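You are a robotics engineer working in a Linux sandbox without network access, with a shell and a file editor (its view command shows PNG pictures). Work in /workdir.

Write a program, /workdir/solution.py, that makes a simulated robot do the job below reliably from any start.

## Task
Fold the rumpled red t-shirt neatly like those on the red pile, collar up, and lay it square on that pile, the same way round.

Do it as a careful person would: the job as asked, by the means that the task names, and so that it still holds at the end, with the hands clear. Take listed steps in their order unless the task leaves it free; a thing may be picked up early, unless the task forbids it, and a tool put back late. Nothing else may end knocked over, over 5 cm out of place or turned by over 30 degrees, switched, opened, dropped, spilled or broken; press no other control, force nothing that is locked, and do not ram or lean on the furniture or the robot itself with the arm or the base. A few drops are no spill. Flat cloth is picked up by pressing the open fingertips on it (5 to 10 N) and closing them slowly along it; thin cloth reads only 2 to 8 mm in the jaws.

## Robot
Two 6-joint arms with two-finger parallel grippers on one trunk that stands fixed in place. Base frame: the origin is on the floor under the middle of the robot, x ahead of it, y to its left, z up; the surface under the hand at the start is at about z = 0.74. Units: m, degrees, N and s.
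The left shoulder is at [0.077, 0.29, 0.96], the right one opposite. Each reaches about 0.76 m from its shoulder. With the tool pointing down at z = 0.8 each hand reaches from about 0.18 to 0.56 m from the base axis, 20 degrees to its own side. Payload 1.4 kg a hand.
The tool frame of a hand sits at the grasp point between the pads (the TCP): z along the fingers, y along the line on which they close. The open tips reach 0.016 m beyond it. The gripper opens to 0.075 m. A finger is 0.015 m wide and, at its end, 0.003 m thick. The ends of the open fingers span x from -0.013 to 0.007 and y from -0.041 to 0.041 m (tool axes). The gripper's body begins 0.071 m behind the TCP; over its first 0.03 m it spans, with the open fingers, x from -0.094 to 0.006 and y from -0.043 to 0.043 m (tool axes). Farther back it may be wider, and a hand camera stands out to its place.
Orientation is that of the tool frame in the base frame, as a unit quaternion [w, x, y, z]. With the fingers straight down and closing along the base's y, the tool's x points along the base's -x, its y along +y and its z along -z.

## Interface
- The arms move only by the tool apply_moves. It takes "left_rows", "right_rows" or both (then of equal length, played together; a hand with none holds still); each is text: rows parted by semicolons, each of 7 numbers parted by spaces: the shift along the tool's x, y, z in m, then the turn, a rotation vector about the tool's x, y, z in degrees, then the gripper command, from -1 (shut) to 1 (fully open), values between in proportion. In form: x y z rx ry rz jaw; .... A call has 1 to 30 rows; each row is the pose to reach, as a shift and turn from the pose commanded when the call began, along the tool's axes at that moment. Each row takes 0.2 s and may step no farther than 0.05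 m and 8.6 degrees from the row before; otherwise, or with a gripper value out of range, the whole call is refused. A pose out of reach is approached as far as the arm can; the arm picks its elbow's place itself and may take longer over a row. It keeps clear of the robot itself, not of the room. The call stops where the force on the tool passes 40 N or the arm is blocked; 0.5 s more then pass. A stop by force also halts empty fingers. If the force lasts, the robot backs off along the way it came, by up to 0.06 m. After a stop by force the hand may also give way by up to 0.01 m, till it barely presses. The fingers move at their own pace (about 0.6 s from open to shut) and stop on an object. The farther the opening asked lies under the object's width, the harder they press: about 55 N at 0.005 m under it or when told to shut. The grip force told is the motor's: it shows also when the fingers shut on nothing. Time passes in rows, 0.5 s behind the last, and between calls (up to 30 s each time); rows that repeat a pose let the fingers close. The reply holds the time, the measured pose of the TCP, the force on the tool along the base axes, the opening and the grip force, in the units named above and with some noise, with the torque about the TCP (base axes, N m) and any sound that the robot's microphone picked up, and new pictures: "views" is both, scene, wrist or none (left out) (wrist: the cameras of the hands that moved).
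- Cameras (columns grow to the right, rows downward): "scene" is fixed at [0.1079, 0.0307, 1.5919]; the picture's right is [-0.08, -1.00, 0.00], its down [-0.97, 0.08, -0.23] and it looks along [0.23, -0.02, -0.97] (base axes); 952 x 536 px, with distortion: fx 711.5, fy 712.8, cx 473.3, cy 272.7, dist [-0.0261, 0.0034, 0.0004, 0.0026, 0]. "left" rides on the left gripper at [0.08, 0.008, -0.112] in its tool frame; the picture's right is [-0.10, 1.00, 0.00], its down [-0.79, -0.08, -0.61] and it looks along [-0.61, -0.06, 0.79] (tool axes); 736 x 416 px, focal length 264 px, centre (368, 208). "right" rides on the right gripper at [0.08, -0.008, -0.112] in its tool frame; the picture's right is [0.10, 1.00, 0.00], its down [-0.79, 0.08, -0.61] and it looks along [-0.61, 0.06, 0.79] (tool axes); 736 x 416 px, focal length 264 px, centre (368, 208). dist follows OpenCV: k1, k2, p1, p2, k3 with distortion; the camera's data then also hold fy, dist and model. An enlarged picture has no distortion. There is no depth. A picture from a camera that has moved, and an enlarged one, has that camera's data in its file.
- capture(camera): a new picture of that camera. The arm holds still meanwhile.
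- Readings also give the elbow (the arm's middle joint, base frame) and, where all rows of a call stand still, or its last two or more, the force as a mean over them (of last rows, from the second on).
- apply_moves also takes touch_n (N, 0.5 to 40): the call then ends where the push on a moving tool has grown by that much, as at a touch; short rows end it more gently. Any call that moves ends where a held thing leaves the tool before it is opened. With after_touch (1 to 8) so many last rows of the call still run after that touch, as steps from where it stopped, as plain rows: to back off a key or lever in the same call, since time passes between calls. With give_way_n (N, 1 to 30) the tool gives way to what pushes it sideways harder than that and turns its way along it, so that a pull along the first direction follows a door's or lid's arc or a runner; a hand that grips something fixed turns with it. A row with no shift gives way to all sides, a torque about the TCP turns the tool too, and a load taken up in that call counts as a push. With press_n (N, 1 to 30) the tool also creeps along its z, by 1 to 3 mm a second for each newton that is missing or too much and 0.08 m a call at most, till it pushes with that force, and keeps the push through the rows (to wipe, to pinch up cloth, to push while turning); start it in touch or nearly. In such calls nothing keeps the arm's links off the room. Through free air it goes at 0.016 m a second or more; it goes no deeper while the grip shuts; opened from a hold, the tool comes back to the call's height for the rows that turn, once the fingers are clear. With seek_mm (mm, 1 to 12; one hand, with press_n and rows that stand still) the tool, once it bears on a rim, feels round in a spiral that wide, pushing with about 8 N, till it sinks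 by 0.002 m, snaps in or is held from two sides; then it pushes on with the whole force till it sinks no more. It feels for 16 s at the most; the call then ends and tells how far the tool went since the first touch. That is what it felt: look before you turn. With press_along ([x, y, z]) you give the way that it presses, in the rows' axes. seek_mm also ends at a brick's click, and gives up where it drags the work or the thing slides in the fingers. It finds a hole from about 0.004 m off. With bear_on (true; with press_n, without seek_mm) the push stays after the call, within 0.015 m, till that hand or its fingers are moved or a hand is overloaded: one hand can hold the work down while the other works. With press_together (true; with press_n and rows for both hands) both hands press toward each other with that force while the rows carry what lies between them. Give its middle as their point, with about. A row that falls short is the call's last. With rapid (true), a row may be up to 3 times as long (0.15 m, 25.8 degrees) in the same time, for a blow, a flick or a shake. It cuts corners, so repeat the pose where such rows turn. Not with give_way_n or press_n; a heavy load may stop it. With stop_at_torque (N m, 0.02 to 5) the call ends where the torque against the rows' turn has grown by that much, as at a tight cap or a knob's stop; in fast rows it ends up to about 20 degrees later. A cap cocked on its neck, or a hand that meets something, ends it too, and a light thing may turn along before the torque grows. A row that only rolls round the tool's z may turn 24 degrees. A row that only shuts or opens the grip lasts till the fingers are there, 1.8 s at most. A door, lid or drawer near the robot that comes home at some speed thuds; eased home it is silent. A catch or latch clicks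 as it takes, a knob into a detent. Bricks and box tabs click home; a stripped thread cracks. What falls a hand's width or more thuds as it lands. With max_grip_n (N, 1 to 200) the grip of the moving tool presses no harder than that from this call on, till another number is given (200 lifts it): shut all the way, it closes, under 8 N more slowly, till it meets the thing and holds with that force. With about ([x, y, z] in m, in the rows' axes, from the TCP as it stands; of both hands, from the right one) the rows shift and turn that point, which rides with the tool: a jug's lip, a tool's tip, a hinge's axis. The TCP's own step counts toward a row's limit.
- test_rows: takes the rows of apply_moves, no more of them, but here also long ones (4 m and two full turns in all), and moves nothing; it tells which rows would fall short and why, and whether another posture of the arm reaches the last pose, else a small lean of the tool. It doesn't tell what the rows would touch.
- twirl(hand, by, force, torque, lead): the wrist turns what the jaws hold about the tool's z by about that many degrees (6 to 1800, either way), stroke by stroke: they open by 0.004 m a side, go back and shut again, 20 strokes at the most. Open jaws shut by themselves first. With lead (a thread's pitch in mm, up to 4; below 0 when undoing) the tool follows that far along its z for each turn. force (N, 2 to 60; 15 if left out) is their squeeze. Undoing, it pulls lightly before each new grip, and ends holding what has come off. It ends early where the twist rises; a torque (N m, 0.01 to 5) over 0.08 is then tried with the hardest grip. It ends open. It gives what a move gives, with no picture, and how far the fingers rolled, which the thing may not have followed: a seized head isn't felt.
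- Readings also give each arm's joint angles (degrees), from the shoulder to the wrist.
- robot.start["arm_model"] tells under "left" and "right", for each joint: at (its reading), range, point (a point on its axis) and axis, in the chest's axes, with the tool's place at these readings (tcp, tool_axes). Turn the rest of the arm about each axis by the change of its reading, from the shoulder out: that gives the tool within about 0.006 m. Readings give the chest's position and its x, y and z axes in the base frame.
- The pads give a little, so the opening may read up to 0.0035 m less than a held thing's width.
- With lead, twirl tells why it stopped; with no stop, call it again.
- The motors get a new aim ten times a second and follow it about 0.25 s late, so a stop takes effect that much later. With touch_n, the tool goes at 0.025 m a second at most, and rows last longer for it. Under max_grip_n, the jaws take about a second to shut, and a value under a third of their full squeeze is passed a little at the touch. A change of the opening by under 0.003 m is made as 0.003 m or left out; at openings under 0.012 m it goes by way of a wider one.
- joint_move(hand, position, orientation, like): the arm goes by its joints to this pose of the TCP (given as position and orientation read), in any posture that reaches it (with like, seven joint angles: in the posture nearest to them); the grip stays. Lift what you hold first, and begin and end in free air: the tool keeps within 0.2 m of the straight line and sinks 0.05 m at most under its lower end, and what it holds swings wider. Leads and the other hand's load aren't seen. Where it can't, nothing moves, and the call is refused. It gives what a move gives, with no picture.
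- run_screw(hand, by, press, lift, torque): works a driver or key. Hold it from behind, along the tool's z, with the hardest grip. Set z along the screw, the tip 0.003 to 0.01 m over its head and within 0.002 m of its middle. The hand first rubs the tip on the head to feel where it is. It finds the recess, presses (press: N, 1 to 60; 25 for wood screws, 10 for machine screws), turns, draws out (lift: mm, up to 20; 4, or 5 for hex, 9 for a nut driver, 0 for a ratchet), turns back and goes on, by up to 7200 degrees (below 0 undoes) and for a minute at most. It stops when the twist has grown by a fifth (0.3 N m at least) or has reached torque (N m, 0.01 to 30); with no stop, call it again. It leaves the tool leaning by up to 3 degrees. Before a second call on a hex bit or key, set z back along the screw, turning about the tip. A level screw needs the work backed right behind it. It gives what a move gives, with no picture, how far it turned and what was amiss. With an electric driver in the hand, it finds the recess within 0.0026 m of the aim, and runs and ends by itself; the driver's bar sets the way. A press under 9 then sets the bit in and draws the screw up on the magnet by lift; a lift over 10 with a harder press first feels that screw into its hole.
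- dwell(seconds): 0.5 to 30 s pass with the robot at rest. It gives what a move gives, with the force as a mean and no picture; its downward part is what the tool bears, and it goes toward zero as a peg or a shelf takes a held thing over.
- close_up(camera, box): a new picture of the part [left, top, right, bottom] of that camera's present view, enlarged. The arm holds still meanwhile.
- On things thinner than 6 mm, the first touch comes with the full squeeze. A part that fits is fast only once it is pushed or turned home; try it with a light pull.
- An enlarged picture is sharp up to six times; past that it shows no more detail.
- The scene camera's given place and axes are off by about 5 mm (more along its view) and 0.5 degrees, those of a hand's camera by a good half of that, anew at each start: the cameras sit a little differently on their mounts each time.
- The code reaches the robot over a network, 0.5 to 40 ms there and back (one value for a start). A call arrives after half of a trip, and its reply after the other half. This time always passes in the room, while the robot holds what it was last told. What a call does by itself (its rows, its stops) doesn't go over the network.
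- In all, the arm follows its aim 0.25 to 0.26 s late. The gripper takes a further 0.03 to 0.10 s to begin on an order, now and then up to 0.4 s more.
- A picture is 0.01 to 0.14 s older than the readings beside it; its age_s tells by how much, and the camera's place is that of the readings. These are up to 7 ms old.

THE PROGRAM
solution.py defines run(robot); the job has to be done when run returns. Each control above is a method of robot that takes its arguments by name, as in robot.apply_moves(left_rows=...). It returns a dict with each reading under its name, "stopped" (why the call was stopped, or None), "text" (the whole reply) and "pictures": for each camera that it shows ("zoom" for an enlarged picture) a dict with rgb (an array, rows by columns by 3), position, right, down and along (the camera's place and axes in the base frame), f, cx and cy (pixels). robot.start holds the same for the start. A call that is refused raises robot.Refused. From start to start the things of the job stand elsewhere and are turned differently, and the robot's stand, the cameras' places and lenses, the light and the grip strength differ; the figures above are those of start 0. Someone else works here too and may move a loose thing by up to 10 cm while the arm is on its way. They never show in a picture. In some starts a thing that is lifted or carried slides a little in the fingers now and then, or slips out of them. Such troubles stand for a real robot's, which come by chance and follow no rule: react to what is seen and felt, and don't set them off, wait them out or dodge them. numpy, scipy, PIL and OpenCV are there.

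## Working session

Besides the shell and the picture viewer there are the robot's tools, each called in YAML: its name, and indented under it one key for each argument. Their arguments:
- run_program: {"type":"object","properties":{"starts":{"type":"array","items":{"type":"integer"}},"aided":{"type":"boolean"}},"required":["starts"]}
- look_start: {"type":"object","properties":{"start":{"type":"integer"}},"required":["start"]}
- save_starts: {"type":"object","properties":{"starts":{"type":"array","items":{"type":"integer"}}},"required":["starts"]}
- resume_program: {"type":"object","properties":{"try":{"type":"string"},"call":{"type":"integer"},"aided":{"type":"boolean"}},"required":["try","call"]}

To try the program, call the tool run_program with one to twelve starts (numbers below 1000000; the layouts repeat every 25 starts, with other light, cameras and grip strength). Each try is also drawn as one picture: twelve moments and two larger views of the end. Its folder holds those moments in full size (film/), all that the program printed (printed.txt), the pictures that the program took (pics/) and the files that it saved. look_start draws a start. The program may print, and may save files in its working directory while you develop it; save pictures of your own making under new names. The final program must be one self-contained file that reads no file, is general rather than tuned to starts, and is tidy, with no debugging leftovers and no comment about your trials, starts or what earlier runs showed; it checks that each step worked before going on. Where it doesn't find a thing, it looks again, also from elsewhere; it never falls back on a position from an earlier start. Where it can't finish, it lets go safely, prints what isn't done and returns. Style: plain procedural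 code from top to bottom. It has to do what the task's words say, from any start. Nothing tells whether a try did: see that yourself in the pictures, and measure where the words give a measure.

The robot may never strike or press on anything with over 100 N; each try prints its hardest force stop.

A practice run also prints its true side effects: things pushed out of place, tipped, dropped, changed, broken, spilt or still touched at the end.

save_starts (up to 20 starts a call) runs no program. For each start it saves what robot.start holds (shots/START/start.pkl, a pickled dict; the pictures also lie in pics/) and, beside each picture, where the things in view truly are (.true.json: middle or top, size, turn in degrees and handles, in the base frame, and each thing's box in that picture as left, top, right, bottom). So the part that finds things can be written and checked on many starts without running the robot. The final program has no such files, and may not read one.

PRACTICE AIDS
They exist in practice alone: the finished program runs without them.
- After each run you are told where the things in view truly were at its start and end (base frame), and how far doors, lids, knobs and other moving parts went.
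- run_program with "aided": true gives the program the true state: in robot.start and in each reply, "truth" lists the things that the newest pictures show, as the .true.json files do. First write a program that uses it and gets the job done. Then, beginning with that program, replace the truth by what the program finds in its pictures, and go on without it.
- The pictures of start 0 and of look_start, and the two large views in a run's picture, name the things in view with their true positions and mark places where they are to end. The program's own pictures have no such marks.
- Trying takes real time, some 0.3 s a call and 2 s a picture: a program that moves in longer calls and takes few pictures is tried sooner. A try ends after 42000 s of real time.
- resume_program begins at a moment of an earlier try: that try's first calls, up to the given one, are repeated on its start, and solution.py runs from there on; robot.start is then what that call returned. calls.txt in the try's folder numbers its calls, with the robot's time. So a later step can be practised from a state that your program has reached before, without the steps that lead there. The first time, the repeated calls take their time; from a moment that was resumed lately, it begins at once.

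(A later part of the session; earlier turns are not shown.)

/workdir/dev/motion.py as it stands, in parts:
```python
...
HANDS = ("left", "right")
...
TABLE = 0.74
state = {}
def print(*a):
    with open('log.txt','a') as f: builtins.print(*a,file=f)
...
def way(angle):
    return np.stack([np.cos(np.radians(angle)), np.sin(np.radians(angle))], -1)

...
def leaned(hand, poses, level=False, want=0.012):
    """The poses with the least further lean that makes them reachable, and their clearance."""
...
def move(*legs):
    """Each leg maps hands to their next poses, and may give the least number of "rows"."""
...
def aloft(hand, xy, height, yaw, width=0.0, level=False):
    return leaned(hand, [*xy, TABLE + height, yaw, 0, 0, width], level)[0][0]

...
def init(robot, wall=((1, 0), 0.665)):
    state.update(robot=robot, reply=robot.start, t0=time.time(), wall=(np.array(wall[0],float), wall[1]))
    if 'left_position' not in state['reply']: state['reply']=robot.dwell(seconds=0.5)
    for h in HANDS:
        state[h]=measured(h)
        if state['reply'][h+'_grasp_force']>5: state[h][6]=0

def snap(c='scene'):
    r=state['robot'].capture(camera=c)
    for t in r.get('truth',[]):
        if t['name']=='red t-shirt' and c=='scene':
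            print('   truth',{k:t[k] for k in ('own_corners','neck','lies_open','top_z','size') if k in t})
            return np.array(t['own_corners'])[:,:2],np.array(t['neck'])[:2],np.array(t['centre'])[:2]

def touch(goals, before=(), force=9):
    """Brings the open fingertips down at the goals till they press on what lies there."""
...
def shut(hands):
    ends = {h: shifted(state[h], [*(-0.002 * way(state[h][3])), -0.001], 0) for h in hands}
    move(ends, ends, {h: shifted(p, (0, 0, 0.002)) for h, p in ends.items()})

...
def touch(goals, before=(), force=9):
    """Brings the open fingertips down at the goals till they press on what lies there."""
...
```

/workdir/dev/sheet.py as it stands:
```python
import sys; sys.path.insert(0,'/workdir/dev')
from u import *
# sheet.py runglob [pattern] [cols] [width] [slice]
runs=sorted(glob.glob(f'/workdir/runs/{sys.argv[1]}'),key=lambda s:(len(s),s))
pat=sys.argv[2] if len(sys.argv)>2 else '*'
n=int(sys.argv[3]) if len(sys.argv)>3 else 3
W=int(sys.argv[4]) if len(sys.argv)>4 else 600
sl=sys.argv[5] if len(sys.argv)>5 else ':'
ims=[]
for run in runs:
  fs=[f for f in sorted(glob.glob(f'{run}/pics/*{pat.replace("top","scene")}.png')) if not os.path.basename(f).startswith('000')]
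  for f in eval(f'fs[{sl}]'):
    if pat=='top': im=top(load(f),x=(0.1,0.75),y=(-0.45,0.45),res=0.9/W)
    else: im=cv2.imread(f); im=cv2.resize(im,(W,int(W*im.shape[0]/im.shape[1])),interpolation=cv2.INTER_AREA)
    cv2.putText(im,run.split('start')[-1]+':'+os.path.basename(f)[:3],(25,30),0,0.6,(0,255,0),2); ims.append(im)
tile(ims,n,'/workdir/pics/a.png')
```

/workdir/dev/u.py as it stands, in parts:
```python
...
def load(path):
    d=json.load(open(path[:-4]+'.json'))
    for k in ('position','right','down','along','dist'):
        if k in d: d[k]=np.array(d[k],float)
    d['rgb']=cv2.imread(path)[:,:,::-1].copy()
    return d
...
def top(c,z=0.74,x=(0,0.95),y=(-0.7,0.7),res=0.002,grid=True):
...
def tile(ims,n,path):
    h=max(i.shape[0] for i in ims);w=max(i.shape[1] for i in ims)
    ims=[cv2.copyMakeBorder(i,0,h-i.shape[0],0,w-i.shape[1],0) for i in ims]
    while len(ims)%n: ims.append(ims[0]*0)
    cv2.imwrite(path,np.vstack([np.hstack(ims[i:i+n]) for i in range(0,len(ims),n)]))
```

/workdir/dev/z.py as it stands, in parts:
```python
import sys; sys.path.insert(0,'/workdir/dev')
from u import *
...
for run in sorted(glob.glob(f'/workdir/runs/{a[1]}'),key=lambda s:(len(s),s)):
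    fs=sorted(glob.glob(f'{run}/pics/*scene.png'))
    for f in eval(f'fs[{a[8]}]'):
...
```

```bash
cd /workdir; cat runs/037*/log.txt | cut -c1-300; python3 dev/sheet.py '037_*' '*' 3 600 1:
```

```text
  two {'left': array([-10.,  30.,  -5.]), 'right': array([-10., -15.,   3.])} 0.017176191627233453
[64] t=64.2 lr | [0.591 0.033 0.749] [-10.  30.  -6.] e=[ 4. -5. 10.] F=[-0.8, 0.4, 8.7] w=0.0302 | [0.221 0.027 0.748] [-10. -16.   3.] e=[-4.  1.  9.] F=[3.5, 2.0, 11.7] w=0.0304  
[101] t=65.8 lr | [0.593 0.033 0.75 ] [-10.  31.  -6.] e=[ 8. -5. 10.] F=[-5.2, 2.5, 5.5] w=0.0027 | [0.215 0.028 0.748] [-10. -17.   3.] e=[-8.  1.  8.] F=[4.7, 1.3, 9.9] w=0.0041  
[155] t=69.1 lr | [0.609 0.161 1.066] [ 42.  40. -21.] e=[-1. -1.  1.] F=[-6.7, -0.8, -3.6] w=0.0023 | [ 0.394 -0.144  1.065] [43. 20. 10.] e=[ 2.  2. -0.] F=[-4.4, -1.9, -5.3] w=0.0039  
   span 0.377 0.373
[164] t=69.8 lr | [0.612 0.167 1.066] [ 43.  39. -21.] e=[-3. -4.  1.] F=[-12.9, -1.2, -6.8] w=0.0024 | [ 0.39  -0.15   1.066] [43. 20. 10.] e=[3. 5. 1.] F=[5.0, 4.6, 4.6] w=0.0039  
   span 0.397 0.387
[228] t=73.8 lr | [0.576 0.186 0.76 ] [43. 29. -1.] e=[-3. -4.  2.] F=[1.8, -1.0, 1.2] w=0.0023 | [ 0.358 -0.125  0.759] [43.  1.  0.] e=[0. 2. 1.] F=[-2.8, -1.0, 1.2] w=0.0039  
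[250] t=77.1 lr | [0.252 0.451 0.89 ] [-0. -0. -0.] e=[2. 1. 0.] F=[0.6, -0.6, -1.8] w=0.0283 | [ 0.3   -0.329  0.912] [30. -0. -0.] e=[-0.  1.  2.] F=[0.0, 0.7, -1.8] w=0.0309  
   truth {'own_corners': [[0.268, -0.076, 0.742], [0.322, -0.12, 0.75], [0.497, 0.143, 0.755], [0.491, 0.121, 0.741]], 'neck': [0.526, 0.228, 0.744], 'lies_open': 0.39, 'top_z': 0.788}
strip 55.00798416137695 [0.4298685  0.05352643] 0.07045394520204107 0.43304598857323 [np.float64(0.142), np.float64(0.144), np.float64(0.14), np.float64(0.127), np.float64(0.13)]
[282] t=81.5 lr | [0.37  0.094 0.745] [55.  3. -3.] e=[-0. -2.  2.] F=[-1.1, 0.9, 3.2] w=0.0463 | [0.489 0.013 0.747] [55.  9. 11.] e=[-1.  1.  4.] F=[8.0, 6.4, 6.2] w=0.0467  
[301] t=82.3 l | [0.37  0.093 0.744] [55.  3. -3.] e=[-0. -2.  4.] F=[-4.2, 2.7, 7.3] w=0.0462  
[362] t=84.2 lr | [0.39  0.078 0.747] [ 55.  18. -14.] e=[ 1. -4.  5.] F=[1.3, -0.4, 2.8] w=0.0022 | [0.473 0.026 0.748] [55. -2. 25.] e=[2. 2. 3.] F=[7.6, 4.2, 3.6] w=0.0  
[551] t=90.5 lr | [ 0.275 -0.01   0.769] [ -0.  -0. -41.] e=[-0. -1.  3.] F=[2.7, -0.8, -1.8] w=0.0021 | [ 0.275 -0.11   0.767] [ 0. -0. 40.] e=[-0.  0.  1.] F=[4.0, -0.4, -2.8] w=0.0  
[603] t=94.8 lr | [0.253 0.45  0.89 ] [-0. -0. -0.] e=[3. 0. 0.] F=[-2.5, -1.6, 0.3] w=0.0312 | [ 0.3   -0.329  0.912] [30.  0. -0.] e=[0. 1. 2.] F=[-0.8, 1.3, -1.1] w=0.0284  
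   truth {'own_corners': [[0.432, 0.044, 0.745], [0.376, 0.013, 0.741], [0.459, 0.079, 0.741], [0.414, -0.007, 0.759]], 'neck': [0.508, 0.06, 0.752], 'lies_open': 0.24, 'top_z': 0.801}
[713] t=100.2 r | [0.505 0.061 0.754] [90. 13. 12.] e=[-1.  1. 10.] F=[-3.0, -2.1, 13.1] w=0.0604  
[793] t=102.3 r | [0.484 0.063 0.751] [90.  9. 17.] e=[8. 3. 5.] F=[0.6, 0.3, 4.1] w=0.005  
[867] t=104.9 r | [0.315 0.061 1.018] [90. 11. 16.] e=[-1.  1. -2.] F=[1.6, 2.7, 0.7] w=0.005  
   truth {'own_corners': [[0.429, 0.049, 0.742], [0.365, 0.02, 0.741], [0.35, 0.108, 0.954], [0.38, 0.116, 0.789]], 'neck': [0.32, 0.061, 1.013], 'lies_open': 0.17, 'top_z': 1.04}
[1027] t=109.7 r | [ 0.416 -0.295  0.802] [ 90. -15.  -0.] e=[1. 2. 2.] F=[-7.2, 0.2, 1.4] w=0.0047  
   truth {'own_corners': [[0.291, -0.115, 0.745], [0.322, -0.168, 0.742], [0.39, -0.281, 0.783], [0.244, -0.178, 0.789]], 'neck': [0.423, -0.293, 0.801], 'lies_open': 0.27, 'top_z': 0.833}
[1087] t=113.7 r | [ 0.299 -0.6    0.993] [ 0.  6. -8.] e=[-1.  0.  3.] F=[-0.9, 1.9, -3.4] w=0.0307  
   truth {'own_corners': [[0.291, -0.115, 0.745], [0.322, -0.168, 0.742], [0.389, -0.28, 0.783], [0.243, -0.178, 0.788]], 'neck': [0.423, -0.287, 0.798], 'lies_open': 0.27, 'top_z': 0.832}
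```

View /workdir/pics/a.png

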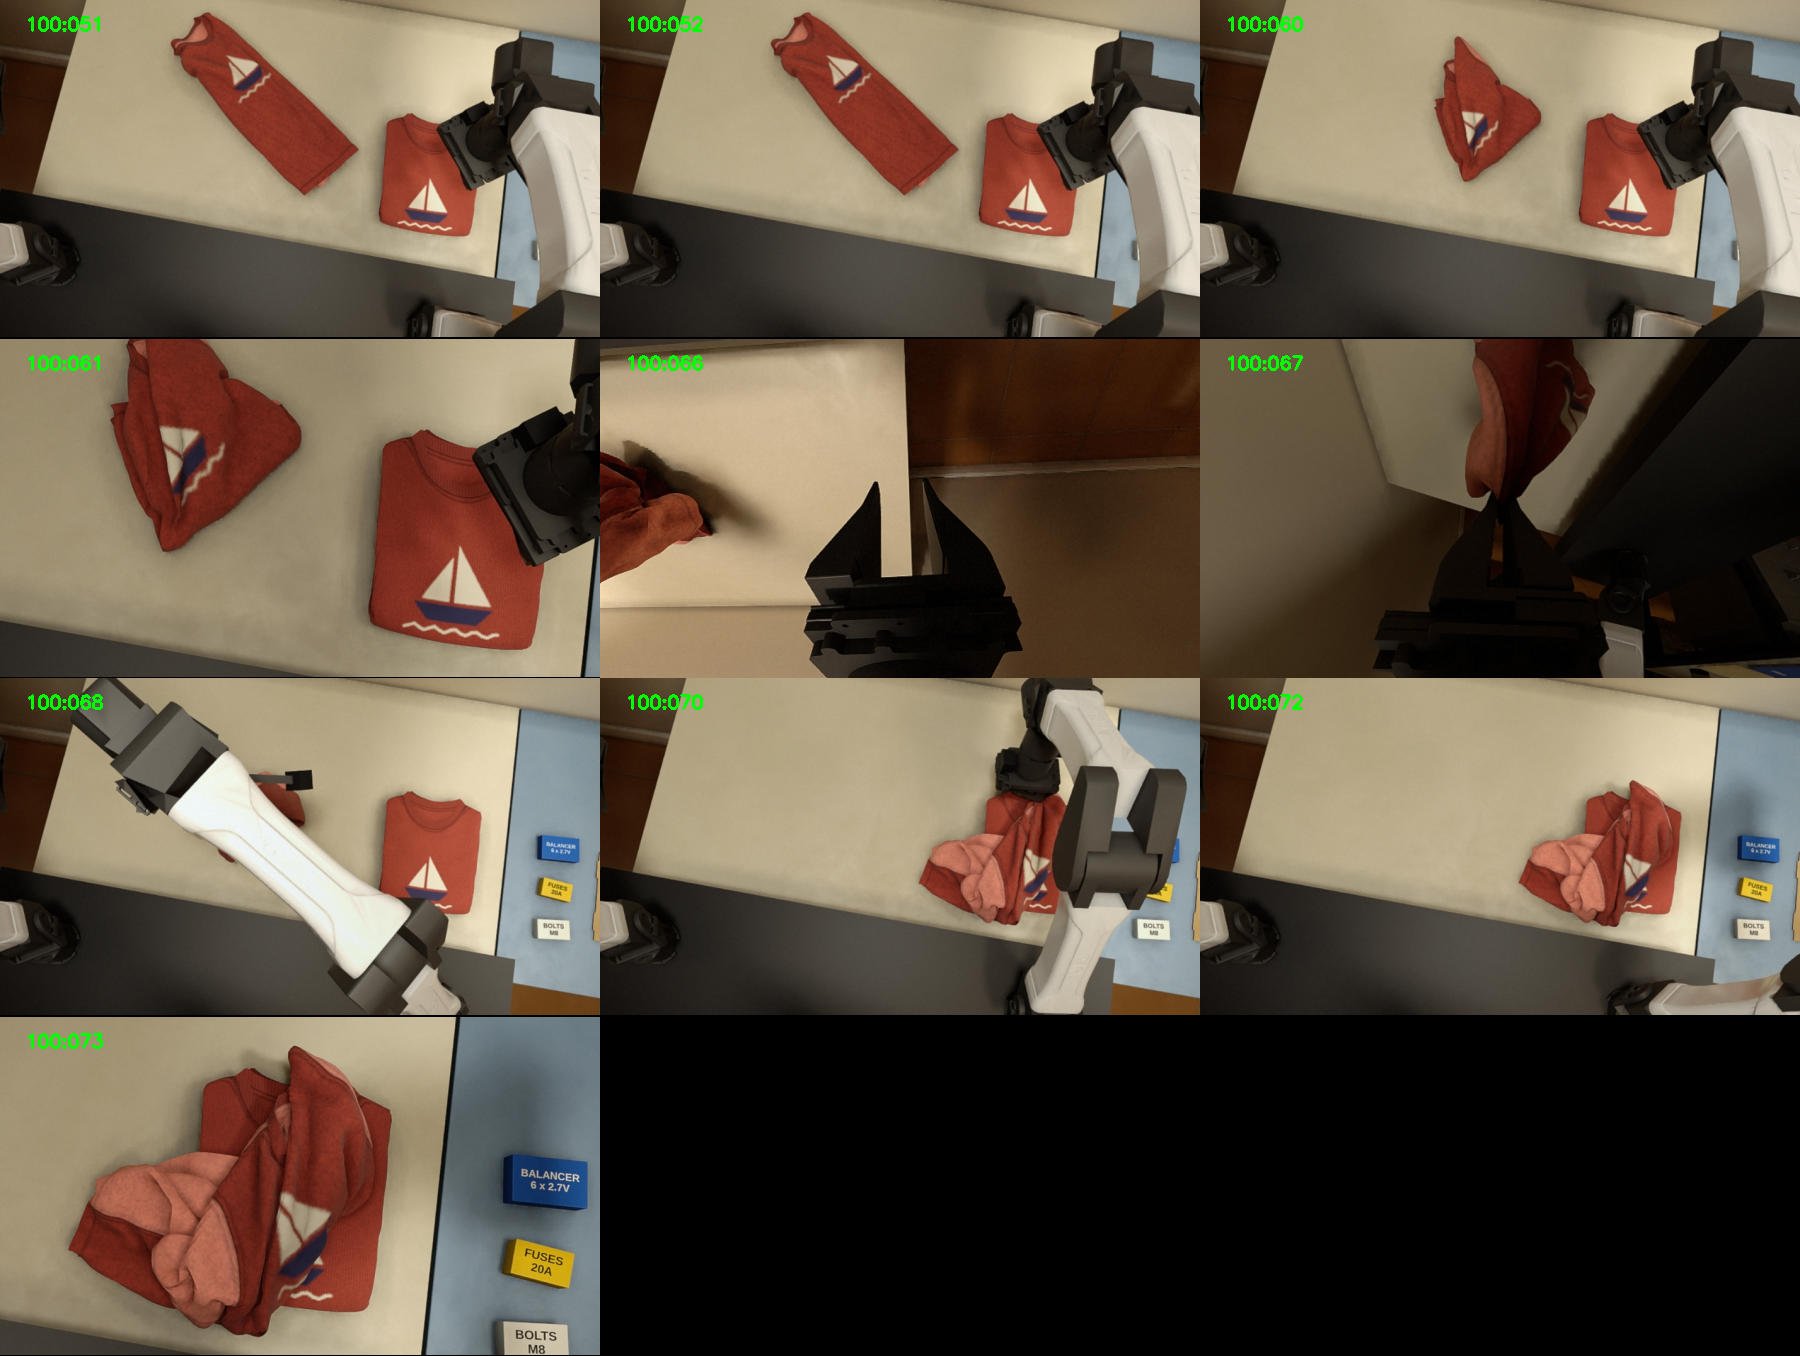

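```bash
cd /workdir; which gcc cc clang tcc g++; cat > /tmp/s.py <<'E'
import sys; sys.path.insert(0,'/workdir/dev')
from u import *
ims=[]
for run in sorted(glob.glob('/workdir/runs/01[3-6]_*'))+['/workdir/runs/024_start100','/workdir/runs/027_start100','/workdir/runs/029_start100']:
    fs=sorted(glob.glob(f'{run}/pics/*scene.png'))[1:]
    for f in fs[-2:]:
        im=top(load(f),x=(0.12,0.68),y=(-0.45,0.42),res=0.002)
        cv2.putText(im,run.split('/')[-1]+':'+os.path.basename(f)[:3],(25,30),0,0.5,(0,255,0),2); ims.append(im)
print(len(ims))
tile(ims[-16:],4,'/workdir/pics/a.png')
E
python3 /tmp/s.py
```

```text
18which: no gcc in (/usr/local/sbin:/usr/local/bin:/usr/sbin:/usr/bin:/sbin:/bin)
which: no cc in (/usr/local/sbin:/usr/local/bin:/usr/sbin:/usr/bin:/sbin:/bin)
which: no clang in (/usr/local/sbin:/usr/local/bin:/usr/sbin:/usr/bin:/sbin:/bin)
which: no tcc in (/usr/local/sbin:/usr/local/bin:/usr/sbin:/usr/bin:/sbin:/bin)
which: no g++ in (/usr/local/sbin:/usr/local/bin:/usr/sbin:/usr/bin:/sbin:/bin)
```

View /workdir/pics/a.png

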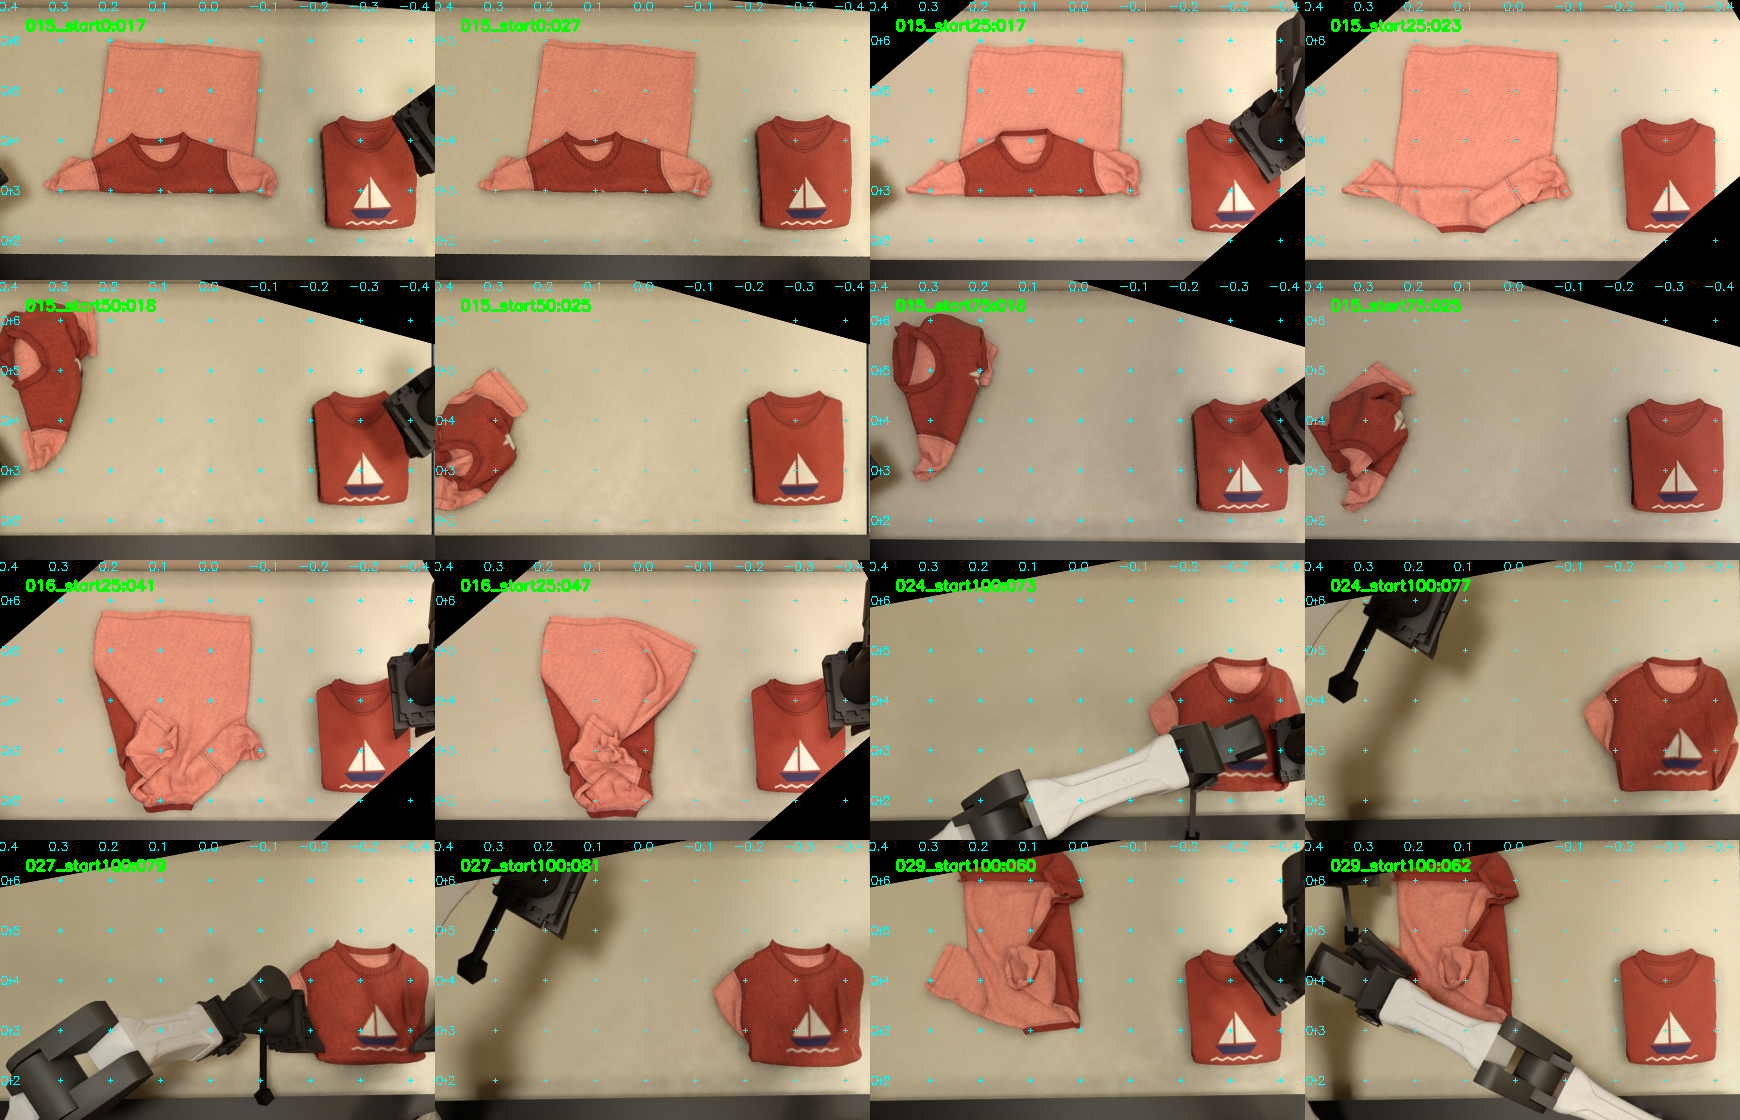

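```bash
cd /workdir; for r in 023 024 025 026 027 031 033; do echo == $r; grep -nE "spade|pinned|plough|touch|b=|w=" runs/${r}_start100/solution.py | cut -c1-210 | head -5; grep -oE "t=[0-9.]+|w=[0-9.]+" runs/${r}_start100/log.txt | tr '\n' ' '; echo; done; python3 - <<'E'
import sys; sys.path.insert(0,'/workdir/dev')
from u import *
ims=[cv2.imread(f) for f in sorted(glob.glob('/workdir/runs/031_start100/pics/*t.png'))]
ims=[np.clip(255*(i/255.)**0.6,0,255).astype(np.uint8)[0:330,130:610] for i in ims]
tile(ims[0::2]+ims[1::2],3,'/workdir/pics/a.png')
E
```

```text
== 023
t=64.1 w=0.0302 w=0.0304 t=65.8 w=0.0025 w=0.0034 t=69.2 w=0.0025 w=0.0031 t=70.0 w=0.0025 w=0.0031 t=70.7 w=0.0025 w=0.0031 t=75.2 w=0.0025 w=0.0032 t=79.2 w=0.0285 w=0.0312 
== 024
9:    touch(G); snap('left'); snap('right'); shut(HANDS)
t=82.1 w=0.0505 w=0.0502 t=84.0 w=0.0504 w=0.05 t=84.7 w=0.0504 t=85.9 w=0.0023 w=0.002 t=90.7 w=0.0022 w=0.0019 t=94.1 w=0.0022 w=0.0018 t=97.8 w=0.03 w=0.03 
== 025
7:    def S(c,A,half,z,L,w,**k): return dict({h:spade(np.array(c)+SIDE[h]*half*way(A+90),z,-SIDE[h]*way(A+90),A,L,w) for h in HANDS},**k)
8:    touch(S(mid,A,0.115,0.002,L,0.045),[S(mid,A,0.13,0.12,L,0.045)],force=5); snap('left'); snap('right')
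t=85.8 w=0.0435 w=0.0462 t=87.8 w=0.0433 w=0.0461 t=89.0 w=0.0461 w=0.0461 
== 026
7:    def S(c,A,half,z,L,w,**k): return dict({h:spade(np.array(c)+SIDE[h]*half*way(A+90),z,-SIDE[h]*way(A+90),A,L,w) for h in HANDS},**k)
8:    touch(S(mid,A,0.115,0.002,L,0.045),[S(mid,A,0.13,0.12,L,0.045)],force=5)
t=85.9 w=0.0435 w=0.0462 t=88.3 w=0.046 w=0.0461 t=91.6 w=0.0462 w=0.0462 t=93.3 w=0.0032 w=0.0044 t=96.5 w=0.0032 w=0.0044 t=100.7 w=0.0031 w=0.0043 t=104.4 w=0.003 w=0.0042 t=108.6 w=0.031 w=0.0311 
== 027
6:    mid=np.array([0.423,0.056]); L=55; b=0.078
7:    def S(c,A,half,z,L,w,**k): return dict({h:spade(np.array(c)+SIDE[h]*half*way(A+90),z,-SIDE[h]*way(A+90),A,L,w) for h in HANDS},**k)
8:    touch(S(mid,A,0.112,0.002,L,0.045),[S(mid,A,0.13,0.12,L,0.045)],force=5)
t=85.9 w=0.0435 w=0.0462 t=87.8 w=0.0433 w=0.0461 t=92.3 w=0.0026 w=0.0026 t=94.2 w=0.0026 w=0.0026 t=95.0 w=0.0026 w=0.0026 t=97.2 w=0.0026 w=0.0026 t=101.6 w=0.0026 w=0.0026 t=104.2 w=0.0026 w=0.0026 t=106.2 w=0.0026 w=0.0026 t=110.7 w=0.0311 w=0.0307 
== 031
6:    mid=np.array([0.421,0.060]); b=0.048; w=0.062
7:    def S(c,A,half,z,L,w,**k): return dict({h:pinned(np.array(c)+SIDE[h]*half*way(A+90),z,-SIDE[h]*way(A+90),A,L,w) for h in HANDS},**k)
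8:    touch(S(mid,A,b,0.006,4,w),[S(mid,A,0.08,0.12,4,w)],force=7); snap('left'); snap('right')
t=82.6 w=0.0621 w=0.0616 t=84.6 w=0.0036 w=0.0035 t=87.4 w=0.0036 w=0.0034 t=91.6 w=0.0036 w=0.0034 t=94.9 w=0.0036 w=0.0034 t=98.7 w=0.0305 w=0.0306 
== 033
6:    mid=np.array([0.424,0.065]); b=0.068
7:    plough(mid,A,b,0.045,0.005); L=40; y=-0.297; d=b+0.004
t=83.2 w=0.046 w=0.0439 t=85.2 w=0.0021 w=0.0015 t=92.0 w=0.002 w=0.0008 t=94.7 w=0.002 w=0.0008 t=98.4 w=0.0311 w=0.0309 
```

View /workdir/pics/a.png

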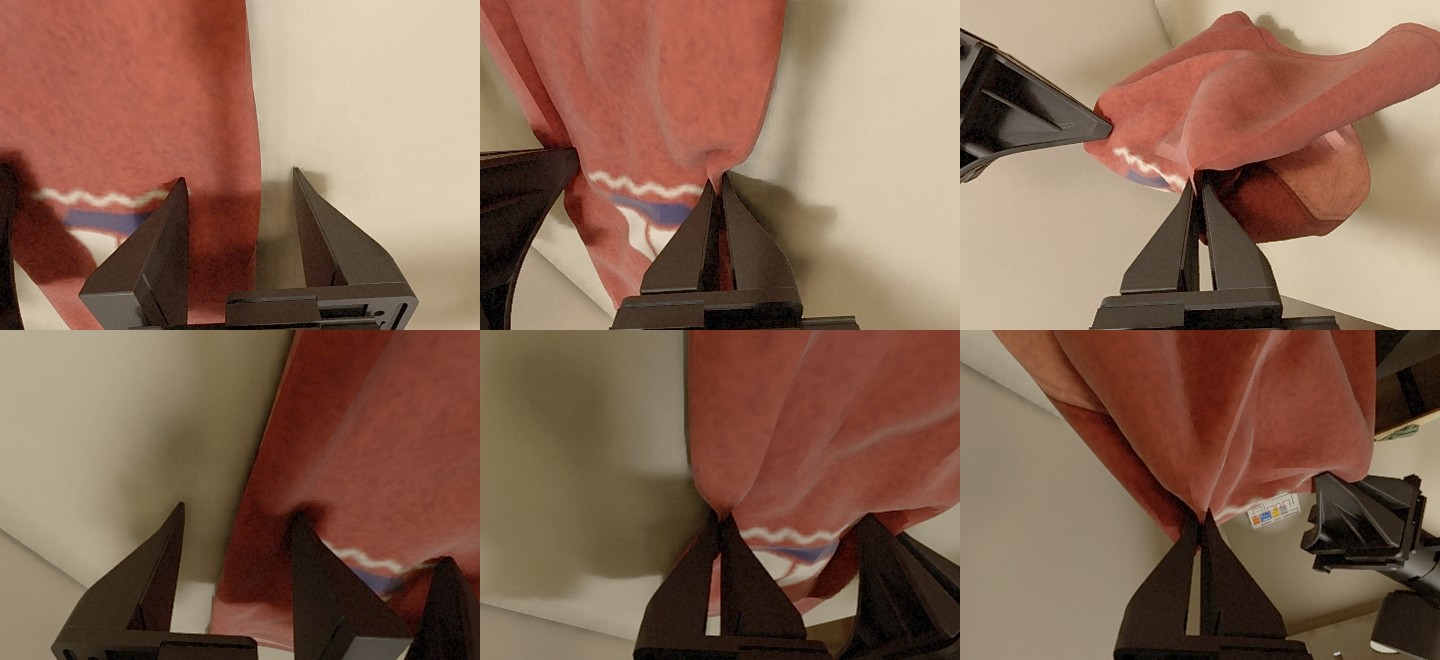

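```bash
cd /workdir; cat runs/024_start100/solution.py; sed -n 5,20p runs/027_start100/solution.py
```

```text
import sys; sys.path.insert(0,'/workdir/dev')
from motion import *
from motion import print
def run(robot):
    init(robot); A=57; N=way(A-90)
    mid=np.array([0.423,0.050])
    G=two(mid-0.088*N,mid+0.088*N,[A,A-180],[A],0.05,0.005)
    move({h:shifted(g,(0,0,0.1)) for h,g in G.items()},{h:shifted(g,(0,0,0.04)) for h,g in G.items()}); snap('left'); snap('right'); snap()
    touch(G); snap('left'); snap('right'); shut(HANDS)
    c,a,d,off=grip(); y=-0.297; d-=0.02
    move(duo(c,a,d,0.05,off),duo(c,a-15,d,0.2,off),duo([0.43,-0.05],105,d,0.3,off),duo([0.46,y],90,d,0.31,off),duo([0.47,y],90,d,0.3,off,rows=3)); snap('left'); snap('right')
    move(duo([0.455,y],90,d,0.265,off),duo([0.265,y],90,d,0.09,off,step=0.035),duo([0.225,y],90,d,0.066,off)); snap(); snap('left'); snap('right')
    release(HANDS,[duo([0.3,y],90,0.3,0.2,off),dict(left=aloft('left',[0.4,0.1],0.25,-30,0.03),right=aloft('right',[0.3,-0.6],0.25,0,0.03))],0.035); snap()
    init(robot); A=57
    mid=np.array([0.423,0.056]); L=55; b=0.078
    def S(c,A,half,z,L,w,**k): return dict({h:spade(np.array(c)+SIDE[h]*half*way(A+90),z,-SIDE[h]*way(A+90),A,L,w) for h in HANDS},**k)
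    touch(S(mid,A,0.112,0.002,L,0.045),[S(mid,A,0.13,0.12,L,0.045)],force=5)
    z={h:measured(h)[2]+0.002-S(mid,A,0.112,0,L,0.045)[h][2] for h in HANDS}
    Z=lambda P,**k: dict({h:shifted(P[h],(0,0,z[h])) for h in HANDS},**k)
    move(Z(S(mid,A,0.112,0,L,0.045)),Z(S(mid,A,b,0,L,0.045),rows=4),Z(S(mid,A,b-0.006,0.003,L,0),rows=5)); snap('left'); snap('right')
    move(S(mid,A,b,0.03,65,0,rows=2)); d=tauten(0.19)/2; snap()
    move(S(mid,A,d,0.27,65,0)); snap('left'); snap('right')
    y=-0.297
    move(S([0.44,-0.1],25,d,0.3,60,0),S([0.48,y],0,d,0.31,60,0),S([0.49,y],0,d,0.3,60,0,rows=2))
    move(S([0.48,y],0,d,0.265,60,0),S([0.40,y],0,d,0.19,60,0,step=0.035)); snap('left'); snap('right')
    move(S([0.285,y],0,d,0.085,60,0,step=0.035),S([0.24,y],0,d,0.066,60,0)); snap()
    move(S([0.24,y],0,d,0.062,60,0.025,rows=2),S([0.24,y],0,0.125,0.064,60,0.025,rows=3),S([0.25,y],0,0.15,0.15,40,0.025),dict(left=aloft('left',[0.4,0.1],0.25,-30,0.03),right=aloft('right',[0.3,-0.6],0.25,0,0.03))); snap()
    robot.close_up(camera='scene',box=[500,140,880,410])
```

```bash
cd /workdir; cat > solution.py <<'E'
import sys; sys.path.insert(0,'/workdir/dev')
from motion import *
from motion import print
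def T(c,A,b,z,ll,lr,w,**k):
    n=way(A-90); c=np.array(c)
    return dict(left=np.r_[c-b*n,TABLE+z,A-90,ll*n,w],right=np.r_[c+b*n,TABLE+z,A-90,-lr*n,w],**k)
def run(robot):
    init(robot); A=59
    mid=np.array([0.424,0.065]); b=0.068
    G=T(mid,A,b,0.004,30,15,0.05)
    for h in HANDS: print(h,leaned(h,G[h],want=0.004))
    touch(G,[T(mid,A,0.09,0.13,30,15,0.05)]); snap('left'); snap('right'); shut(HANDS); snap('left'); snap('right')
    if min(state['reply'][h+'_width'] for h in HANDS)<0.001: return
    move(T(mid,A,b,0.05,30,15,0),T(mid,A,b,0.25,30,15,0)); snap('left'); snap('right'); snap()
    y=-0.297
    move(T([0.44,-0.1],25,b,0.28,35,15,0),T([0.47,y],0,b,0.28,60,15,0),T([0.47,y],0,b,0.25,60,15,0,rows=2),T([0.29,y],0,b,0.085,40,15,0,step=0.035),T([0.25,y],0,b,0.06,40,15,0))
    move(T([0.25,y],0,b,0.066,40,15,0.03,rows=2),T([0.25,y],0,0.09,0.11,40,15,0.03,rows=2),dict(left=aloft('left',[0.4,0.1],0.25,-60,0.03),right=aloft('right',[0.3,-0.6],0.25,-90,0.03))); snap()
    robot.close_up(camera='scene',box=[500,140,880,410])
E
python3 dev/dry.py 0 v | cut -c1-200
```

```text
left (array([[  0.36571262,   0.10002259,   0.744     , -31.        ,
         25.71501902, -15.45114225,   0.05      ]]), array([0.05918138]))
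right (array([[ 4.82287376e-01,  2.99774109e-02,  7.44000000e-01,
        -3.10000000e+01, -1.03803198e+00,  1.69613684e+01,
         5.00000000e-02]]), array([0.01221672]))
[0] t=5.3 lr | [0.366 0.1   0.743] [-31.  26. -15.] e=[-0.  0. -0.] F=[0, 0, 12] w=0.003 | [0.482 0.03  0.743] [-31.  -1.  17.] e=[0. 0. 0.] F=[0, 0, 12] w=0.003  
[0] t=6.4 lr | [0.364 0.101 0.744] [-31.  26. -15.] e=[-0.  0.  0.] F=[0, 0, 12] w=0.003 | [0.481 0.031 0.744] [-31.  -1.  17.] e=[0. 0. 0.] F=[0, 0, 12] w=0.003  
[0] t=8.3 lr | [0.366 0.1   0.99 ] [-31.  26. -15.] e=[-0.  0. -0.] F=[0, 0, 12] w=0.003 | [0.482 0.03  0.99 ] [-31.  11.  26.] e=[0. 0. 0.] F=[0, 0, 12] w=0.003  
   truth {'own_corners': [[0.542, 0.241], [0.53, -0.034], [0.271, -0.106], [0.26, 0.339]], 'neck': [0.341, 0.121]}
[0] t=13.8 lr | [ 0.25  -0.229  0.8  ] [-90.  -0. -40.] e=[-0. -0.  0.] F=[0, 0, 12] w=0.003 | [ 0.25  -0.365  0.8  ] [-90.  -0.  15.] e=[0. 0. 0.] F=[0, 0, 12] w=0.003  
[0] t=16.9 lr | [0.4  0.1  0.99] [-60.   9.  -5.] e=[ 0. -0.  0.] F=[0, 0, 12] w=0.003 | [ 0.3  -0.6   0.99] [-90.   6.  -8.] e=[ 0. -0.  0.] F=[0, 0, 12] w=0.003  
   truth {'own_corners': [[0.542, 0.241], [0.53, -0.034], [0.271, -0.106], [0.26, 0.339]], 'neck': [0.341, 0.121]}
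dry time 16.9
```

```bash
cd /workdir; sed -i 's/30,15,/38,0,/g; s/35,15,/38,5,/' solution.py; python3 dev/dry.py 0 v | cut -c1-200 | head -8
```

```text
left (array([[  0.36571262,   0.10002259,   0.744     , -31.        ,
         32.57235743, -19.57144685,   0.05      ]]), array([0.03955251]))
right (array([[ 4.82287376e-01,  2.99774109e-02,  7.44000000e-01,
        -3.10000000e+01,  7.87965169e+00,  6.15719817e+00,
         5.00000000e-02]]), array([0.02192642]))
  !! arms -0.003
[0] t=4.7 lr | [0.366 0.1   0.743] [-31.  33. -20.] e=[-0.  0.  0.] F=[0, 0, 12] w=0.003 | [0.482 0.03  0.743] [-31.   8.   6.] e=[ 0. -0. -0.] F=[0, 0, 12] w=0.003  
  !! arms -0.003
```

resume_program:
  try: "030_start100"
  call: 38
  aided: true

```text
start 100: the program ran to its end; ended at 94 s after 14 calls; force stops 0; side effects: none; picture: runs/038_start100/film.png
truly, at the start (base frame, m): red t-shirt middle [0.372, 0.009, 0.762], its own corners (two of the hem, then the upper outer ends) [[0.334, -0.031, 0.743], [0.374, 0.016, 0.742], [0.426, -0.036, 0.741], [0.289, 0.1, 0.741]], the middle of its top edge [0.402, 0.059, 0.742], 22% lying open; folded red t-shirt middle [0.333, -0.297, 0.771], turned -89.0 degrees; folded red t-shirt middle [0.344, -0.304, 0.75], turned -91.0 degrees; balancer pack middle [0.385, -0.547, 0.749], turned -86.0 degrees; fuse pack middle [0.305, -0.547, 0.748], turned -95.0 degrees; bolt pack middle [0.23, -0.547, 0.748], turned -83.0 degrees
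truly, at the end (base frame, m): red t-shirt middle [0.337, -0.288, 0.797], its own corners (two of the hem, then the upper outer ends) [[0.45, -0.238, 0.781], [0.406, -0.352, 0.798], [0.386, -0.276, 0.803], [0.41, -0.291, 0.8]], the middle of its top edge [0.432, -0.297, 0.786], 28% lying open; fuse pack middle [0.305, -0.547, 0.748], turned -95.0 degrees; bolt pack middle [0.23, -0.547, 0.748], turned -83.0 degrees; flat card box inner wall middle [0.31, -0.657, 0.741], turned to -0.0 degrees (shut 90.0, open 0.0); balancer pack middle [0.385, -0.547, 0.749], turned -86.0 degrees; flat card box wall top middle [0.31, -0.688, 0.741], turned to -0.0 degrees (shut 90.0, open 0.0); flat card box front wall middle [0.31, -0.719, 0.741], turned to -0.0 degrees (shut 90.0, open 0.0); flat card box right front ear middle [0.191, -0.72, 0.741], turned to -0.0 degrees (shut 90.0, open 0.0); flat card box left front ear middle [0.429, -0.72, 0.741], turned to -0.0 degrees (shut 90.0, open 0.0); flat card box middle [0.31, -0.82, 0.741], turned -180.0 degrees; flat card box right side middle [0.191, -0.82, 0.741], turned to -0.0 degrees (shut 90.0, open 0.0); flat card box left side middle [0.429, -0.82, 0.741], turned to -0.0 degrees (shut 90.0, open 0.0); folded red t-shirt middle [0.328, -0.298, 0.771], turned -89.0 degrees; folded red t-shirt middle [0.339, -0.305, 0.75], turned -91.0 degrees; flat card box back wall middle [0.31, -0.922, 0.741], turned to -0.0 degrees (shut 90.0, open 0.0); flat card box right back ear middle [0.191, -0.92, 0.741], turned to 0.0 degrees (shut 90.0, open 0.0)
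truly, parts that move: flat card box inner wall turns from 90 (shut) to 0 (open) degrees: -0 at the start, -0 to -0 on the way, -0 at the end; flat card box wall top turns from 90 (shut) to 0 (open) degrees: -0 at the start, -0 to -0 on the way, -0 at the end; flat card box front wall turns from 90 (shut) to 0 (open) degrees: -0 at the start, -0 to -0 on the way, -0 at the end; flat card box left front ear turns from 90 (shut) to 0 (open) degrees: -0 at the start, -0 to -0 on the way, -0 at the end; flat card box left side turns from 90 (shut) to 0 (open) degrees: -0 at the start, -0 to -0 on the way, -0 at the end; flat card box back wall turns from 90 (shut) to 0 (open) degrees: -0 at the start, -0 to -0 on the way, -0 at the end; flat card box left back ear turns from 90 (shut) to 0 (open) degrees: 0 at the start, 0 to 0 on the way, 0 at the end; flat card box right front ear turns from 90 (shut) to 0 (open) degrees: -0 at the start, -0 to -0 on the way, -0 at the end
```

```bash
cd /workdir; cat runs/038*/log.txt | cut -c1-300; python3 dev/sheet.py '038_*' '*' 3 600 1:
```

```text
left (array([[  0.36571262,   0.10002259,   0.744     , -31.        ,
         32.57235743, -19.57144685,   0.05      ]]), array([0.03955251]))
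right (array([[ 4.82287376e-01,  2.99774109e-02,  7.44000000e-01,
        -3.10000000e+01,  7.87965169e+00,  6.15719817e+00,
         5.00000000e-02]]), array([0.02192642]))
  !! arms -0.003
[53] t=81.9 lr | [0.375 0.093 0.752] [-32.  35. -21.] e=[ 9. -7.  9.] F=[-5.3, 2.9, 15.4] w=0.0502 | [0.484 0.031 0.751] [-31.   8.   7.] e=[2. 2. 8.] F=[9.1, 3.0, 6.9] w=0.0509  
  !! arms -0.003
[106] t=83.2 lr | [0.372 0.09  0.753] [-33.  35. -23.] e=[  8. -11.   9.] F=[0.3, -2.7, 2.8] w=0.0065 | [0.487 0.041 0.751] [-34.   9.   9.] e=[ 6. 10.  7.] F=[7.4, 3.1, 3.2] w=0.0051  
  !! arms -0.004
[159] t=85.2 lr | [0.364 0.099 0.988] [-31.  33. -19.] e=[-2. -1. -2.] F=[-0.1, 1.2, -3.4] w=0.0063 | [0.482 0.029 0.989] [-31.  19.  15.] e=[-0. -1. -1.] F=[-8.9, -5.4, -4.3] w=0.0042  
   truth {'own_corners': [[0.355, 0.114, 0.777], [0.483, -0.005, 0.781], [0.437, 0.063, 0.828], [0.422, 0.065, 0.822]], 'neck': [0.447, 0.092, 0.798], 'lies_open': 0.14, 'top_z': 1.0}
  !! arms -0.001
[313] t=90.8 lr | [ 0.255 -0.234  0.805] [-90.   1. -41.] e=[ 5. -5.  5.] F=[4.5, -5.9, 1.5] w=0.0045 | [ 0.252 -0.365  0.801] [-90.   1.  15.] e=[2. 0. 1.] F=[3.4, -1.3, -1.0] w=0.0041  
[350] t=93.9 lr | [0.4   0.099 0.989] [-60.   9.  -5.] e=[ 0. -1. -1.] F=[-6.4, 3.4, -3.3] w=0.0302 | [ 0.3   -0.599  0.99 ] [-90.   6.  -8.] e=[0. 1. 0.] F=[4.6, -6.8, 3.1] w=0.0299  
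   truth {'own_corners': [[0.45, -0.238, 0.781], [0.406, -0.352, 0.798], [0.386, -0.276, 0.803], [0.41, -0.291, 0.8]], 'neck': [0.432, -0.297, 0.786], 'lies_open': 0.28, 'top_z': 0.82}
```

View /workdir/pics/a.png

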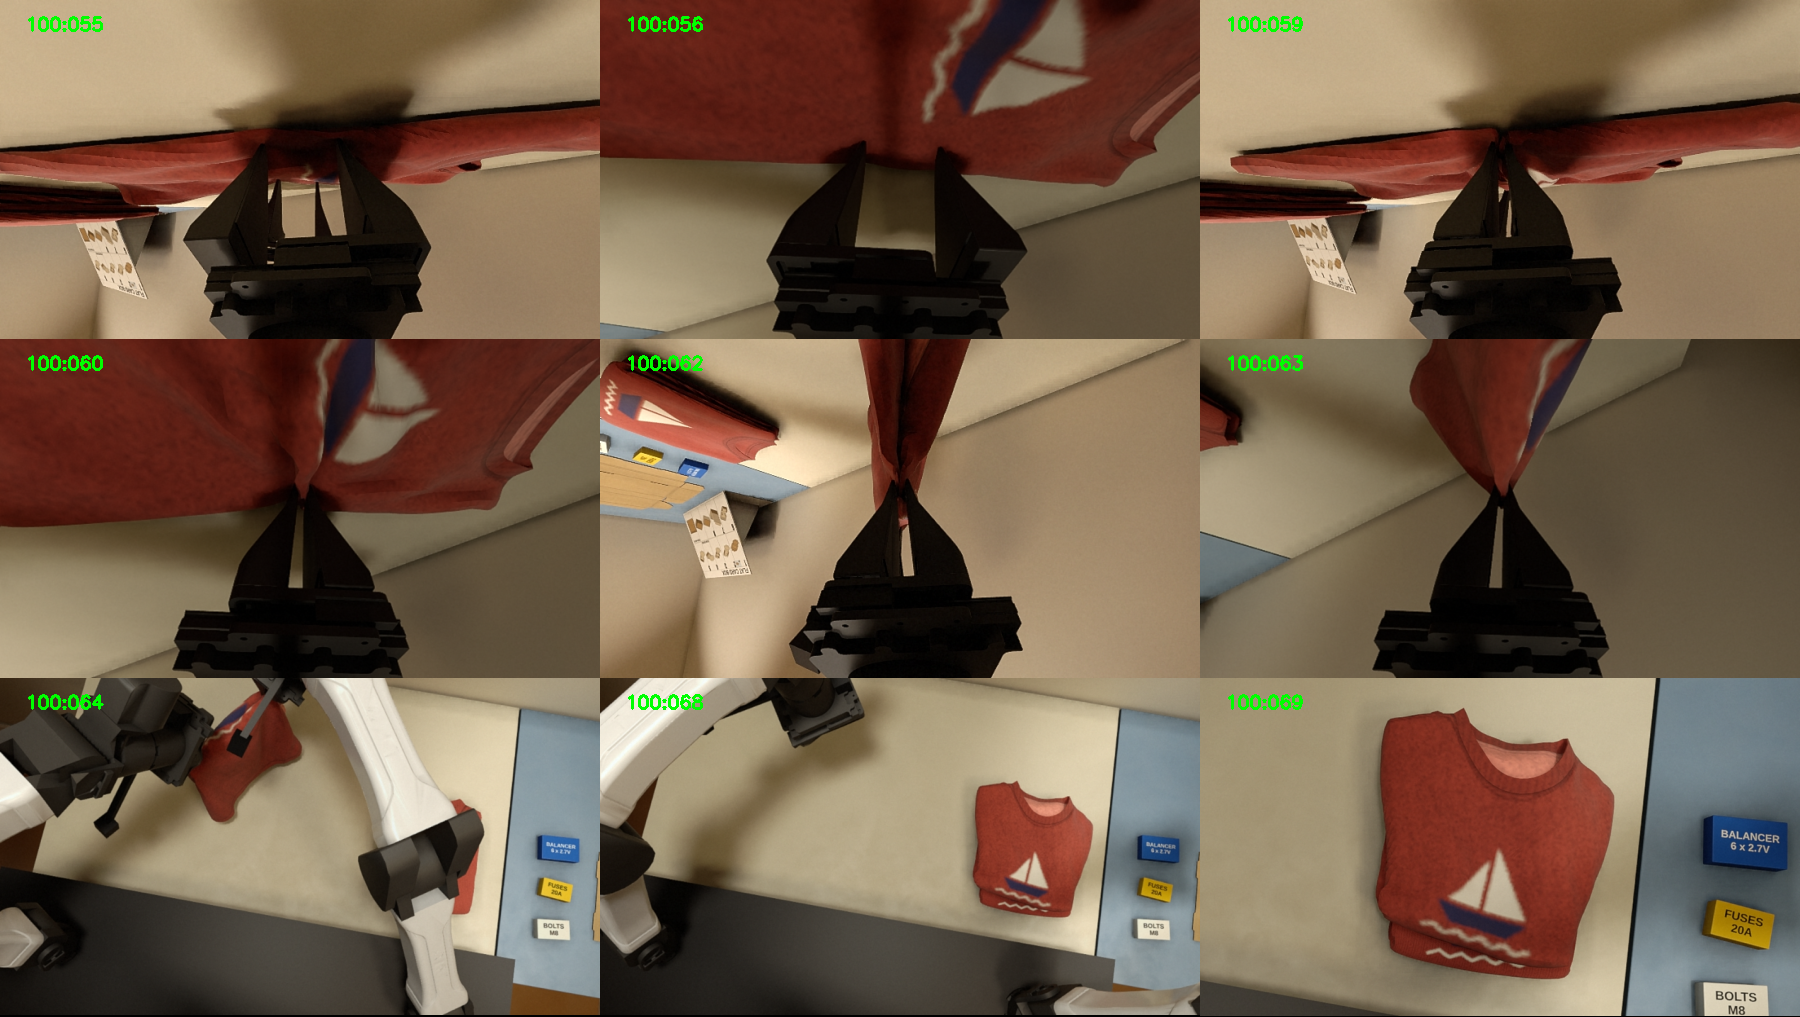

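```bash
cd /workdir; cat > /tmp/s.py <<'E'
import sys; sys.path.insert(0,'/workdir/dev')
from u import *
ims=[]
for f,z in (('038_start100/pics/069_zoom',0.80),('037_start100/pics/068_scene',0.778),('031_start100/pics/069_zoom',0.80)):
    im=top(load(f'/workdir/runs/{f}.png'),x=(0.18,0.5),y=(-0.46,-0.14),res=0.0006,z=z); ims.append(im)
    P=np.array([[0.333+a*0.1145,-0.297+b*0.0945] for a,b in ((1,1),(1,-1),(-1,-1),(-1,1))])
    cv2.polylines(im,[np.c_[(-0.14-P[:,1])/0.0006,(0.5-P[:,0])/0.0006].astype(np.int32)],True,(0,255,0))
tile(ims,3,'/workdir/pics/a.png')
E
python3 /tmp/s.py; python3 -c "
import json
for t in json.load(open('/workdir/shots/0/pics/000_scene.true.json'))[:4]: print(t)"
```

```text
Traceback (most recent call last):
  File "<string>", line 3, in <module>
    for t in json.load(open('/workdir/shots/0/pics/000_scene.true.json'))[:4]: print(t)
             ~~~~~~~~~~~~~~~~~~~~~~~~~~~~~~~~~~~~~~~~~~~~~~~~~~~~~~~~~~~~^^^^
KeyError: slice(None, 4, None)
```

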